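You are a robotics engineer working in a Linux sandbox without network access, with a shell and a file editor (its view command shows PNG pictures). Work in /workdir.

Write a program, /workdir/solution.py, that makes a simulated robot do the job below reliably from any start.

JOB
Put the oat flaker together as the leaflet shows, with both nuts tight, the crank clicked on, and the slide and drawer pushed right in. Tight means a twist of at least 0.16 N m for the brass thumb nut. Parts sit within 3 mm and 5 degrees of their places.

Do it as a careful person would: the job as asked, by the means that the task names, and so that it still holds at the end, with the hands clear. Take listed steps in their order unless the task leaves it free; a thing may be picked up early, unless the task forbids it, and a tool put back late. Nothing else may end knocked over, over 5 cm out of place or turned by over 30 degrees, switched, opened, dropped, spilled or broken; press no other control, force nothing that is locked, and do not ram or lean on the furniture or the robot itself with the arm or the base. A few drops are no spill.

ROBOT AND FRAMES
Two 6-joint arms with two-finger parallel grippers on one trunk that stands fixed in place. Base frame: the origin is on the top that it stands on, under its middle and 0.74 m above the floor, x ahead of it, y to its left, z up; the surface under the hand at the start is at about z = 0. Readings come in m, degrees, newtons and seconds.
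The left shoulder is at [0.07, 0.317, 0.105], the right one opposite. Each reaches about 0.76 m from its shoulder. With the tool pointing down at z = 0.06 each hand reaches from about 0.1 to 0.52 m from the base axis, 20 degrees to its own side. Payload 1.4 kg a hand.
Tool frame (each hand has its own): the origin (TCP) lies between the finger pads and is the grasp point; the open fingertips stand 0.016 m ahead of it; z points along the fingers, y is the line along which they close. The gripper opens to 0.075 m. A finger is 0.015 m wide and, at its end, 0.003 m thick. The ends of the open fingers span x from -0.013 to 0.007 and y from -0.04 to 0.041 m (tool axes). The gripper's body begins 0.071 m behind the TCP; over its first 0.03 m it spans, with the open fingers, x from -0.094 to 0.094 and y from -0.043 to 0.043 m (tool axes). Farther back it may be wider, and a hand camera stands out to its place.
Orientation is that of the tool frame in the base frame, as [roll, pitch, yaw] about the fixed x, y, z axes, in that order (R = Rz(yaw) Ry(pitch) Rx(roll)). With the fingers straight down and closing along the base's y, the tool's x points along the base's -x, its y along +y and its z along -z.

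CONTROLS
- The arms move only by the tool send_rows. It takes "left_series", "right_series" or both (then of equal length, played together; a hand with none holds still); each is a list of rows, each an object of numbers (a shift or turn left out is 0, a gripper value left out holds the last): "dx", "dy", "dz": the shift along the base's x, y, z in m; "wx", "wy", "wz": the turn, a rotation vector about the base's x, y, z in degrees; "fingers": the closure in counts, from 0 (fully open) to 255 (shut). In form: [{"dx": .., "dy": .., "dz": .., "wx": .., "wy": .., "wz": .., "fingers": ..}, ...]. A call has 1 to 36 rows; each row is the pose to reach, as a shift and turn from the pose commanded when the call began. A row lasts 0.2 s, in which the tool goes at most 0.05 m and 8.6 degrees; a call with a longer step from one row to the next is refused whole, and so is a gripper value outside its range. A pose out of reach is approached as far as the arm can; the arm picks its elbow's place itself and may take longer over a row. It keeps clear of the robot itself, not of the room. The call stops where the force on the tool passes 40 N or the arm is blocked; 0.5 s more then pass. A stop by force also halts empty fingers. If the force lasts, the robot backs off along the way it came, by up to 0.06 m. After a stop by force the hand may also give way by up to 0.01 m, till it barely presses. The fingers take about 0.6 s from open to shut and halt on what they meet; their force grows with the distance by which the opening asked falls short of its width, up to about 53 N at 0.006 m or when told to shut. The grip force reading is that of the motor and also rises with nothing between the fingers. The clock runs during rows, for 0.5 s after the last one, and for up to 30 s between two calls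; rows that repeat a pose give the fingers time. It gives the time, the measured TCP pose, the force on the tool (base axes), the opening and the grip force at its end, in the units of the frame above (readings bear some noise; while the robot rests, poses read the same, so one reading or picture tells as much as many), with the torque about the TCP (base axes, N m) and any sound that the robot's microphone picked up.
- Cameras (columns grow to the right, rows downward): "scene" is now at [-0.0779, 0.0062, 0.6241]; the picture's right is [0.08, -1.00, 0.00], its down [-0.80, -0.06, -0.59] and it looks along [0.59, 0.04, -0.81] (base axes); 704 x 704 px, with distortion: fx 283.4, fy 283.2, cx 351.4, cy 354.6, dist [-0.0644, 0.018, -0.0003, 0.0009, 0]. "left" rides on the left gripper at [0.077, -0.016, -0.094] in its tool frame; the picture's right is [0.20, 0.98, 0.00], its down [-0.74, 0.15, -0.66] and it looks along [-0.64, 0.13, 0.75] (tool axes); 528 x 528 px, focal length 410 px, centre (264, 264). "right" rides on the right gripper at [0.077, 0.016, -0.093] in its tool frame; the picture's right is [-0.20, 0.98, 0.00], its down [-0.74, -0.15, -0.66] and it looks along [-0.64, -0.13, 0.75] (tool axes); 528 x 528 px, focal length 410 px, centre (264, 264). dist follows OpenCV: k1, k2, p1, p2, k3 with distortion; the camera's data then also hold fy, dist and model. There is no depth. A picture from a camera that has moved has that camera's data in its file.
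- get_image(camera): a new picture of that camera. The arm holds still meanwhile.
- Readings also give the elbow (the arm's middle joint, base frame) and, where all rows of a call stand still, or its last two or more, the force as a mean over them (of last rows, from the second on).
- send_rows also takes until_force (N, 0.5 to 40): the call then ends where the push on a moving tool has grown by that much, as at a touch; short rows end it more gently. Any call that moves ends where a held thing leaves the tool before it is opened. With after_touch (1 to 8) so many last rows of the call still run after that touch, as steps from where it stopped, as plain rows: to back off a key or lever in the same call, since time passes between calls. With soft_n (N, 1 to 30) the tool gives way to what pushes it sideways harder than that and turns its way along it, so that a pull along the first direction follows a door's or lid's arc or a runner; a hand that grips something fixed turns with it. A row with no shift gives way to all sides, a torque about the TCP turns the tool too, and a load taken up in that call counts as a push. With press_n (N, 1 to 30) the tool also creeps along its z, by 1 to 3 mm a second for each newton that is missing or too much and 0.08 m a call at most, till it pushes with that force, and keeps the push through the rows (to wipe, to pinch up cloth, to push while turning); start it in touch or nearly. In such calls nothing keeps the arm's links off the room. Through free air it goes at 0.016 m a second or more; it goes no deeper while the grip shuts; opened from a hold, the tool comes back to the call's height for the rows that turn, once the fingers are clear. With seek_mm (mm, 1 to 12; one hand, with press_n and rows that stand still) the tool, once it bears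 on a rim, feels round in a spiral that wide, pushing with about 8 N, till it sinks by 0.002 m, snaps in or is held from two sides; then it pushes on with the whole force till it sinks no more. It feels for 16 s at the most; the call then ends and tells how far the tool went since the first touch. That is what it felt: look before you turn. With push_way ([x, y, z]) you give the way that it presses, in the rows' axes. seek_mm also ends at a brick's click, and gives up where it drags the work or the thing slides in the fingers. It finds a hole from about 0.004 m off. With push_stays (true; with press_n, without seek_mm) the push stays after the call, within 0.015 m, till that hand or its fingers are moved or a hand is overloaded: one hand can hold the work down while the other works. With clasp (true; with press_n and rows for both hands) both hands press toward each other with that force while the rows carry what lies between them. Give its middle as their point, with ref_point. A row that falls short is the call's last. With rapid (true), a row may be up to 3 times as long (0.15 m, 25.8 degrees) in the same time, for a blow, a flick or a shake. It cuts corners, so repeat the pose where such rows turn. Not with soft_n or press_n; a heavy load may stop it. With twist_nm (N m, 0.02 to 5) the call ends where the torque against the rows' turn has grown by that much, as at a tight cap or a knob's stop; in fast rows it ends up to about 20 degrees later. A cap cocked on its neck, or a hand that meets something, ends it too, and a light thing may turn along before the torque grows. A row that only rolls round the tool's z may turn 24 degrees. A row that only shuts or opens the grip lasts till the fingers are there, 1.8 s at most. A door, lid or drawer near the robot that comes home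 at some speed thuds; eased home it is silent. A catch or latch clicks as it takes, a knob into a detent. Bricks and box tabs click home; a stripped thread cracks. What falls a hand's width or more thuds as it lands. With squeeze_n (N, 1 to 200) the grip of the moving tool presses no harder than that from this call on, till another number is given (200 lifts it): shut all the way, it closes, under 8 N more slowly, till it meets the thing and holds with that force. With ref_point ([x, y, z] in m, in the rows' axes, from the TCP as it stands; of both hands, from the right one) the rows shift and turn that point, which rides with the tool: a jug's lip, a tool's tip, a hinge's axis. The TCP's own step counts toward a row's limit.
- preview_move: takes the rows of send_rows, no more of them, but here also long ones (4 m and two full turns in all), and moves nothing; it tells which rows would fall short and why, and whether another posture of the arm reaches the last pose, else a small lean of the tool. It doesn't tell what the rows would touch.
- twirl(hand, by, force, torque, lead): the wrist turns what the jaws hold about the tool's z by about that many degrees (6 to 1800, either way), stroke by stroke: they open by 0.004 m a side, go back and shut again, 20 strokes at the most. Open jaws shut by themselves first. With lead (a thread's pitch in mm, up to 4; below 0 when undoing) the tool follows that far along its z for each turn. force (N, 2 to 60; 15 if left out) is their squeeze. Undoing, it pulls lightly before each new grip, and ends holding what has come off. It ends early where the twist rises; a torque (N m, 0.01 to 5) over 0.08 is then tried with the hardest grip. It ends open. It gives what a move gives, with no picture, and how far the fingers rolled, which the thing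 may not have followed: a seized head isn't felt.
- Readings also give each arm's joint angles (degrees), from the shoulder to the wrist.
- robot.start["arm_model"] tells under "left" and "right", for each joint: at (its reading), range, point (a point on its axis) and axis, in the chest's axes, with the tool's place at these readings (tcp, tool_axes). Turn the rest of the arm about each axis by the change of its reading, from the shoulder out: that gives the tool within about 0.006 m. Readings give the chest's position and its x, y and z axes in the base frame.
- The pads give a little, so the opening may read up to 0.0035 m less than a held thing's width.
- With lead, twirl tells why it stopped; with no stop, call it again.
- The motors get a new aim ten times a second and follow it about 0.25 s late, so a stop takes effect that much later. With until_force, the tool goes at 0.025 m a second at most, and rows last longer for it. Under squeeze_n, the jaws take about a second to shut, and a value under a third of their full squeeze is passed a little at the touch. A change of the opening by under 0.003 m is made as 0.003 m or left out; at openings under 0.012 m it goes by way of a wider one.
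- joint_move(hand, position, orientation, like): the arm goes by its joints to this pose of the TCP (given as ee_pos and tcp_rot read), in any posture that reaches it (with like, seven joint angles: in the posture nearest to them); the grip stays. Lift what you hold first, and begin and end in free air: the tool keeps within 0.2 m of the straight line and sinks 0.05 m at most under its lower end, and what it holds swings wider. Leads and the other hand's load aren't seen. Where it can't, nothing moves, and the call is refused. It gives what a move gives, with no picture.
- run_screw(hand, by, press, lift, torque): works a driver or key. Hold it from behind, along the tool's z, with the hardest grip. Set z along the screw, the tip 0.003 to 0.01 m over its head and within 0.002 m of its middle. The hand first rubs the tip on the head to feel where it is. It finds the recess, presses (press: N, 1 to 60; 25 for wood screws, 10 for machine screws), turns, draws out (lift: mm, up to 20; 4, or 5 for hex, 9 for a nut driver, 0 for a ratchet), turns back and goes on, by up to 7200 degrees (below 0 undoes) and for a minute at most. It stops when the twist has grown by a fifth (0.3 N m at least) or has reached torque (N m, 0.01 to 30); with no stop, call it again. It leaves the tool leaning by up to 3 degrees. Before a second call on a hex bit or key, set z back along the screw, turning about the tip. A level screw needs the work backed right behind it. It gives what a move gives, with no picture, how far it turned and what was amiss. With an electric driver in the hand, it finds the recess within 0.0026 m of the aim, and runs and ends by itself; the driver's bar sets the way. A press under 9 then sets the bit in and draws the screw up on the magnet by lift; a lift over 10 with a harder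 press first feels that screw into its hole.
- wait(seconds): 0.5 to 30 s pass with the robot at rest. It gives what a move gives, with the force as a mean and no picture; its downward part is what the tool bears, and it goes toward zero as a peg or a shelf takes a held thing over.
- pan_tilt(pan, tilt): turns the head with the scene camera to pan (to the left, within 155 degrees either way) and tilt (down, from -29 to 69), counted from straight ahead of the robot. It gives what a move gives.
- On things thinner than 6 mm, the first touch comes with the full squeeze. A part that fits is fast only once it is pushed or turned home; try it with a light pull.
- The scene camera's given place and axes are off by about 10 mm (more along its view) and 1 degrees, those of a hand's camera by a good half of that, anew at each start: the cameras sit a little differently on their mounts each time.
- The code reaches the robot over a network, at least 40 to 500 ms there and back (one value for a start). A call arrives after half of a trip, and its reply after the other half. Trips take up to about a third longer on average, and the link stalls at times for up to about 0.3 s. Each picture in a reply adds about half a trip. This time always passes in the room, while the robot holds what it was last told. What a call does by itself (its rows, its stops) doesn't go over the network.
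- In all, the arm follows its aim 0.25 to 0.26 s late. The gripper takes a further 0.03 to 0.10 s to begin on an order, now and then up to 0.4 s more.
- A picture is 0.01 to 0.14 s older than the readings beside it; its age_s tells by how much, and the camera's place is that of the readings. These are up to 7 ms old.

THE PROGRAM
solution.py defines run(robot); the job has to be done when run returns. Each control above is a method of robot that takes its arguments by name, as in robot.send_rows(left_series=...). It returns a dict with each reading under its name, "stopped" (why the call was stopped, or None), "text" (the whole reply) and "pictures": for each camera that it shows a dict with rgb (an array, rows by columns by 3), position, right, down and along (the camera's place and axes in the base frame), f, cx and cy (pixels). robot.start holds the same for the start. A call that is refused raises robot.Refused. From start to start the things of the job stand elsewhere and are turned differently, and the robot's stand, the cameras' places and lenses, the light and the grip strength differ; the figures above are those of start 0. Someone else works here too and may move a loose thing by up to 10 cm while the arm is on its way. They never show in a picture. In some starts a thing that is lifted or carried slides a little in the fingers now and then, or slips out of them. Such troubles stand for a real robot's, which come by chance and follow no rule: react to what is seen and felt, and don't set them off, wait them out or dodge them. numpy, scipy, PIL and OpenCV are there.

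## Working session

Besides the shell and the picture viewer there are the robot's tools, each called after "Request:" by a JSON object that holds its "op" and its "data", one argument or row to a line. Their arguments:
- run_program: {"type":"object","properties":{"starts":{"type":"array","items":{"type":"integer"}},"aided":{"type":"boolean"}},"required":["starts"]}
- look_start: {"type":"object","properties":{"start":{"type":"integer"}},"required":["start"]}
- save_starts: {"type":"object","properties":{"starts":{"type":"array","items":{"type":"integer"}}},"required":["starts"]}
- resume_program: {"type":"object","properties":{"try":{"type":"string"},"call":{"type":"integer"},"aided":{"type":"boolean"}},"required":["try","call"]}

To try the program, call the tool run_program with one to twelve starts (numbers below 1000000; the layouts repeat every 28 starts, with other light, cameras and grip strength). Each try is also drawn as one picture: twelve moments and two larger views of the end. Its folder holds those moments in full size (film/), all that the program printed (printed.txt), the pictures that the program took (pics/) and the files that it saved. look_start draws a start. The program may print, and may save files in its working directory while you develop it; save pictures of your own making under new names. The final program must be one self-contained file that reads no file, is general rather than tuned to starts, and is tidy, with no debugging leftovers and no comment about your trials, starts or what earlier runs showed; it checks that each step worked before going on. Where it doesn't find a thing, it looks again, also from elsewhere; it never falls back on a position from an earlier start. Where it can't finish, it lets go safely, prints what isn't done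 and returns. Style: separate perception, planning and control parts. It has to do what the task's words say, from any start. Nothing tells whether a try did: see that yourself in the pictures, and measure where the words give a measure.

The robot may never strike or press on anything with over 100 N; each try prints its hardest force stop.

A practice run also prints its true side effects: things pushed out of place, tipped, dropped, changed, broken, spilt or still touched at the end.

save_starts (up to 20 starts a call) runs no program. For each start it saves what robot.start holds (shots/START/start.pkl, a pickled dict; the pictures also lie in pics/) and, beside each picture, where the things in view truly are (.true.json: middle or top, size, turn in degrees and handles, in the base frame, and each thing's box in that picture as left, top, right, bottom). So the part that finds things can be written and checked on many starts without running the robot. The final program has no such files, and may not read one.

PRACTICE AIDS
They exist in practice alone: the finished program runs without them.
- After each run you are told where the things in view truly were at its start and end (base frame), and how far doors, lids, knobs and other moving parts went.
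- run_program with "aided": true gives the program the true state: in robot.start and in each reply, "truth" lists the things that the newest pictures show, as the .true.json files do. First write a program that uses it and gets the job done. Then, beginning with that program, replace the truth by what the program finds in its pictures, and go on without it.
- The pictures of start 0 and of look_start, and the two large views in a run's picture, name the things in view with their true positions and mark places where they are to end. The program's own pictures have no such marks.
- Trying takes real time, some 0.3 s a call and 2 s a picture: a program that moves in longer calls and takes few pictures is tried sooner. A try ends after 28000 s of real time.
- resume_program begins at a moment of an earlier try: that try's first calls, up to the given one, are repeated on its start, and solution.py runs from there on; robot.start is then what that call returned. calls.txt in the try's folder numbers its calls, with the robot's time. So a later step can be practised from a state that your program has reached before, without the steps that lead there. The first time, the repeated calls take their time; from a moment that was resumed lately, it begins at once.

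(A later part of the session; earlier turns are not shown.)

```bash
cd /workdir; ls; wc -l src/*.py
```

```text
dev
old
pics
runs
shots
snap
solution.py
src
start0
view
    86 src/a_geometry.py
   127 src/b_shapes.py
   144 src/c_parts.py
    81 src/d_kinematics.py
   207 src/e_world.py
   232 src/f_vision.py
   301 src/g_perception.py
   153 src/g_survey.py
   475 src/h_planning.py
   159 src/h_seats.py
   157 src/i_control.py
   253 src/j_skills.py
   217 src/k_handling.py
   118 src/l_fastening.py
   141 src/m_job.py
  2851 total
```

```bash
cd /workdir; cat src/m_job.py src/k_handling.py
```

```text
# =====================================================================================
# The job
# =====================================================================================


class Step:
    """One part to put in, and how far that has got."""

    def __init__(self, title, name, seats, *details):
        self.title, self.name, self.make_seats, self.details = title, name, seats, details
        self.part = self.seat = None
        self.snapped = self.done = False

    def seats(self, world):
        on_hopper = self.name in ("slide", "lid")
        return self.make_seats(world.named("hopper")[0] if on_hopper else world.frame, *self.details)


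def leaflet():
    ends, sides = ((1, "back"), (-1, "front")), ((1, "left"), (-1, "right"))
    steps = [Step("%s %s bush" % (a, b), "bush", bush_seats, end, side) for end, a in ends for side, b in sides]
    steps += [Step(name, name, roller_seats, end, name) for end, name in ((1, "short roller"), (-1, "long roller"))]
    steps += [Step(word + " guard", "guard", guard_seats, end) for end, word in ends]
    steps += [Step(word + " " + name, name, seats, side) for name, seats in (("clamp", clamp_seats), ("nut", nut_seats))
              for side, word in sides]
    return steps + [Step(name, name, seats) for name, seats in (
        ("crank", crank_seats), ("hopper", hopper_seats), ("slide", slide_seats), ("drawer", drawer_seats), ("lid", lid_seats))]


class Job(Fastening):
    """Goes through the leaflet."""

    ATTEMPTS = 10
    HANDLES = {"slide": (-15.5, 0, 8), "drawer": (-30.1, 0, 29.8)}

    def __init__(self, robot):
        super().__init__(robot)
        self.steps = leaflet()

    def run(self):
        try:
            self.survey()
            for step in self.steps:
                self.persist(step)
        except Trouble as trouble:
            print("Gave up: %s." % trouble)
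            print("Not done: %s." % ", ".join(step.title for step in self.steps if not step.done))
            log("GAVE UP", traceback.format_exc())  #D
        else:
            print("The flaker is put together.")
        self.stand_clear()
        log("END")  #D

    def persist(self, step):
        for attempt in range(self.ATTEMPTS):
            if attempt % 4 == 0:
                self.left.refused, self.right.refused = [], []
            try:
                return self.carry_out(step, attempt)
            except Trouble as trouble:
                log("TROUBLE", step.title, trouble)  #D
                if attempt == self.ATTEMPTS - 1:
                    raise

    def carry_out(self, step, attempt):
        """Takes a step on from wherever earlier attempts have left it."""
        seats, held = step.seats(self.world), self.still_held()
        usable = held and held.kind.name == step.name and stops_in_reach(self.world, held, seats)
        if held and (not usable or attempt % 3 == 0 and step.name != "guard"):
            held = self.set_aside(held)
        self.find_lost()
        if held:
            self.put_in(step, held, usable[attempt % len(usable)])
        elif step.part not in self.world.things:
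            thing = self.next_loose(step.name)
            self.clear_way(thing, seats)
            self.put_in(step, thing, self.fetch(thing, seats))
        elif not self.inspect(step.part, step.seat, out=step.seat.play):
            self.retake(step.part, step.seat)
            self.put_in(step, step.part, step.seat)
        self.make_fast(step)
        self.watcher, step.done = None, True

    def clear_way(self, thing, seats):
        """Moves the loose parts aside that lie where this one is to go."""
        places = [place for seat in seats for place in (seat.home, seat.route[0])]
        for other in in_the_way(self.world, thing.shape, places, thing):
            if not self.remove(other, places[1][:3, 3]):
                self.shove(other)

    def put_in(self, step, thing, seat):
        """Puts a held part into its seat, lets go and sees that it sits there."""
        arm, step.part, thing.fitted = thing.holder, None, False
        try:
            if step.name == "nut":
                self.start_thread(thing, seat)
            else:
                self.enter(thing, seat)
                self.sink(thing, seat)
            if step.name == "crank":
                self.click_on(thing, seat)
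        except Trouble:
            if not thing.dropped:
                self.draw_out(thing, seat)
                raise
            if seat.out(thing.pose) > seat.depth + 0.005:
                raise
        self.let_go(thing, seat)
        step.part, step.seat, step.snapped, thing.fitted = thing, seat, arm.snapped, True
        if not self.inspect(thing, seat, list(filter(None, (arm, self.watcher))), seat.play):
            raise Trouble("the %s sits badly" % step.name)
        self.watcher = None

    def make_fast(self, step):
        thing, seat = step.part, step.seat
        if step.name == "nut":
            thing.place = seat.out_by(seat.out(thing.place))
            self.screw_down(thing, seat)
        elif step.name == "crank" and not step.snapped:
            self.press_on(thing, seat)
        elif step.name in self.HANDLES:
            self.push_home(thing, seat, self.HANDLES[step.name])
        if step.name != "hopper":
            thing.place = seat.resting(thing.place)

    def stand_clear(self):
        """Leaves both hands empty and folded away."""
        def empty_hands():
            held = self.still_held()
            if held:
                self.set_aside(held)

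        for action in (empty_hands, lambda: self.park(self.left), lambda: self.park(self.right)):
            try:
                action()
            except Trouble as trouble:
                print("Could not stand clear: %s." % trouble)


def run(robot):
    Job(robot).run()
# =====================================================================================
# Control: picking up, putting down and putting in
# =====================================================================================


class Handling(Looking):
    """What the two arms can do with one part at a time."""

    def approach(self, thing, plan):
        """Plans till a hand may hover over a thing for the first of the moves; gives those moves, or None."""
        for _ in range(15):
            moves = plan()
            if moves is None:
                break
            arm, grasp, stop = moves[0][:3]
            log("moves", thing.kind.name, thing.middle * 1e3, [(m.arm.side, m.grasp, (m.target.place @ thing.kind.grasps[m.grasp])[:3, 2], m.target.place[:2, 3] * 1e3) for m in moves])  #D
            tool = thing.pose @ thing.kind.grasps[grasp]
            try:
                self.travel(arm, stop.backed_off(tool), thing.kind.widths[grasp] + 2 * stop.gap, [tool])
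            except Barred:
                continue
            return moves
        return None

    def pick(self, thing, move):
        """Takes up the thing on the table that a hand hovers over."""
        found = find_again(self.world, self.cameras.of_hand(move.arm), thing)
        show(found, "before grasp")  #D
        if found.support[thing] < 0.4:
            raise Trouble("the %s is no longer where it lay" % thing.kind.name)
        found.accept()
        self.take(thing, move, move.source.way)

    def retake(self, thing, seat):
        """Takes a part out of its seat again."""
        moves = self.approach(thing, lambda: plan_retaking(self.world, thing, seat))
        if moves is None:
            raise Trouble("no hand can get at the %s" % thing.kind.name)
        self.steady(moves[0].arm, seat.base, thing)
        self.take(thing, moves[0], (seat.out(thing.pose) - seat.out(seat.route[0])) * seat.inward)

    def take(self, thing, move, away):
        arm, kind = move.arm, thing.kind
        grasp, width = kind.grasps[move.grasp], kind.widths[move.grasp]
        if arm.settle(thing.pose @ grasp) or norm(difference(arm.pose, thing.pose @ grasp)[:3]) > 0.006:
            arm.line(move.source.backed_off(thing.pose @ grasp))
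            raise Trouble("the hand cannot get at the %s" % kind.name)
        arm.fingers(0, squeeze_n=50)
        miss = difference(np.eye(4), inverse(arm.pose) @ thing.pose @ grasp)
        log("closed", arm.opening * 1e3, width * 1e3, miss * U, arm.force)  #D
        if not -0.004 < arm.opening - width < 0.003:
            self.withdraw(arm, move.source)
            raise Trouble("the fingers missed the %s" % kind.name)
        thing.holder, thing.grasp, thing.width, arm.snapped = arm, move.grasp, arm.opening, False
        thing.grip = thing.grasped = displaced(np.eye(4), miss * [1, 0, 1, 0, 1, 0]) @ inverse(grasp)
        arm.weight, arm.centre = WEIGHTS[kind.name], apply(thing.grip, thing.shape.middle)
        self.lead(thing, between(thing.pose, pose(away) @ thing.pose, 0.012))
        self.sight(thing)

    def withdraw(self, arm, stop):
        arm.weight = 0.0
        arm.fingers(arm.opening + 2 * stop.gap + 0.001)
        arm.line(stop.backed_off(arm.goal))

    def let_go(self, thing, stop):
        arm, thing.place, thing.holder = thing.holder, thing.pose, None
        self.withdraw(arm, stop)

    def carry(self, thing, stop):
        """Takes a held thing to where the route to a stop begins."""
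        tools = [place @ inverse(thing.grip) for place in (*stop.route, stop.place)]
        self.travel(thing.holder, tools[0], beyond=tools[1:])

    def put_down(self, thing, stop):
        arm = thing.holder
        self.carry(thing, stop)
        arm.line(lifted(stop.place, -0.002) @ inverse(thing.grip), step=0.01)
        self.let_go(thing, stop)
        thing.place = stop.place
        thing.tumbled = all(stop.place[2, :3] @ lying[2, :3] < 0.99 for lying in thing.kind.lying)

    def fetch(self, thing, seats):
        """Takes a loose thing in a grasp that suits one of the seats; gives that seat."""
        for _ in range(7):
            self.locate(thing)
            moves = self.approach(thing, lambda: plan_moves(self.world, thing, seats))
            if moves is None:
                if not any(self.remove(other, thing.middle) for other in blockers(self.world, thing, seats)):
                    self.shove(thing)
                continue
            self.pick(thing, moves[0])
            if moves[0].target in seats:
                return moves[0].target
            self.put_down(thing, moves[0].target)
        raise Trouble("the %s does not come to lie as needed" % thing.kind.name)

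    def remove(self, thing, point):
        """Moves a loose thing well away from a point; tells whether that could be done."""
        self.locate(thing)
        moves = self.approach(thing, lambda: plan_removal(self.world, thing, point))
        if moves:
            self.pick(thing, moves[0])
            self.put_down(thing, moves[0].target)
        return bool(moves)

    def shove(self, thing):
        """Pushes a thing that no hand can take along the table, with shut fingertips."""
        for start, stroke in shoves(self.world, thing):
            for arm, tool in pushing_poses(self.world, thing, start, stroke, 0.035 * Z, 125):
                try:
                    self.travel(arm, lifted(tool, 0.035), 0.0, [tool, pose(stroke) @ tool])
                except Barred:
                    continue
                log("shove", thing.kind.name, thing.middle * 1e3, stroke * 1e3, arm.side, tool[:3, 2])  #D
                self.steady(arm, thing)
                stopped = arm.settle(tool) or arm.line(pose(stroke) @ tool, 0.006)
                arm.line(pose(0.035 * Z - 0.008 * unit(stroke)) @ arm.goal)
                thing.place, thing.tumbled = pose(stroke - 0.01 * unit(stroke)) @ thing.place, True
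                return self.must(stopped)
        raise Trouble("no hand can take the %s" % thing.kind.name)

    def lead(self, thing, places, seat=None, pushes=0.0):
        """Leads a held thing through poses, pushing it into the seat with so many newtons."""
        arm, tools = thing.holder, [place @ inverse(thing.grip) for place in places]
        if seat is None:
            return self.must(arm.through(tools))
        arm.count_from_here()
        point = apply(thing.grip @ inverse(seat.home), seat.edge)
        return self.must(arm.through(tools, forces=np.outer(pushes, seat.inward), point=point))

    def hover(self, thing, seat, misses):
        """Brings a held part over the mouth of its seat and gives the poses that lead in from there.

        They make up for the misses of earlier tries, to which this one's is added, and stray a little at random.
        """
        stray = np.cross(seat.inward, self.random.normal(0, min(len(misses), 8) * 0.00015, 3))
        places = [pose(stray - sum(misses) / (len(misses) + 0.5)) @ seat.at(row) for row in seat.entry]
        thing.holder.settle(places[0] @ inverse(thing.grip))
        self.sight(thing, seat.base)
        misses.append(np.clip(difference(places[0], thing.pose)[:3], -0.004, 0.004))
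        log("hover", difference(seat.at(seat.entry[0]), thing.pose) * U, misses[-1] * 1e3)  #D
        log("sag", thing.holder.joints - thing.holder.aim, thing.holder.heading)  #D
        return places

    def enter(self, thing, seat):
        """Gets a held part started in its seat, trying again where it stays on the rim."""
        misses = []
        self.carry(thing, seat)
        for attempt in range(8):
            if attempt == (0 if seat.view else 2):
                self.watch(thing, seat)
            if attempt == 0:
                self.sight(thing, seat.base)
            places = self.hover(thing, seat, misses)
            self.lead(thing, places[1:] + places[-1:], seat, np.r_[np.zeros(len(places) - 3), 0.5, 1, 1] * seat.push)
            short = seat.out(thing.pose) - seat.out(seat.route[-1])
            log("entered", attempt, "short %.1f" % (short * 1e3), difference(seat.route[-1], thing.pose) * U, thing.holder.force)  #D
            if short < seat.lag:
                return
            clear = pose(-0.006 * seat.inward) @ thing.pose
            self.lead(thing, [clear] + between(clear, seat.route[0], 0.004, 4))
        raise Trouble("the %s does not go in" % thing.kind.name)

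    def sink(self, thing, seat):
        """Takes a part that has entered its seat as far as the hand goes along, rocking it where it sticks."""
        goal = seat.out(seat.place)
        self.lead(thing, between(seat.out_by(seat.out(thing.pose)), seat.out_by(goal - 0.002), 0.005))
        for rocking in (1.5, 3, 3, 4, 4, 4):
            log("sunk", rocking, "short %.1f" % ((seat.out(thing.pose) - goal) * 1e3), difference(seat.place, thing.pose) * U, thing.holder.force)  #D
            if seat.out(thing.pose) < 1.2 * goal + 0.0012:
                break
            deeper = seat.out_by(max(goal - 0.002, seat.out(thing.pose) - 0.008))
            self.lead(thing, [displaced(deeper, np.r_[0, 0, 0, sign * rocking * axis]) for axis in seat.axes.T for sign in BOTH]
                      + between(deeper, seat.out_by(max(goal - 0.002, seat.out(deeper) - 0.005)), 0.005))
        self.lead(thing, [seat.out_by(seat.out(thing.pose))])
        if seat.out(thing.pose) > 1.2 * goal + 0.005:
            raise Trouble("the %s sticks" % thing.kind.name)

    def draw_out(self, thing, seat):
        """Takes a held part back to where it is clear of its seat."""
        length = seat.out(seat.route[0]) - seat.out(thing.pose)
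        if length > 0 and norm(thing.middle - apply(seat.home, thing.shape.middle)) < seat.depth + 0.03:
            self.lead(thing, between(thing.pose, pose(-length * seat.inward) @ thing.pose, 0.008))

    def still_held(self):
        """After a failed step, strikes off what has slipped out of a hand; gives what has not, or None."""
        self.watcher = None
        for thing in filter(None, map(self.world.load, self.arms)):
            if not thing.dropped:
                return thing
            thing.holder.weight, thing.place, thing.holder = 0.0, thing.pose, None
            self.world.lose(thing)
        return None

    def find_lost(self):
        while self.world.lost:
            thing = self.world.lost.pop()
            self.search(thing.kind, thing.middle)

    def set_aside(self, thing):
        """Puts a held thing down on the table."""
        for stop in stops_in_reach(self.world, thing, table_halts(self.world, thing, thing.kind.lying))[:8]:
            try:
                return self.put_down(thing, stop)
            except Barred:
                continue
        raise Trouble("there is no room to put the %s down" % thing.kind.name)

    def next_loose(self, name):
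        """The loose part of a kind that lies nearest to the frame."""
        stand = KINDS.get(STOOD.get(name))
        if stand and not self.world.named(STANDS[stand.name][0][0]) and (self.world.named(stand.name) or self.search(stand)):
            self.locate(self.world.named(stand.name)[0], 0.08, 60)
            self.world.unpack(self.world.named(stand.name)[0])
        if not self.world.loose(name) and not self.search(KINDS[name]):
            raise Trouble("no %s is to be found" % name)
        return min(self.world.loose(name), key=lambda thing: norm(thing.middle - self.world.frame.middle))
```

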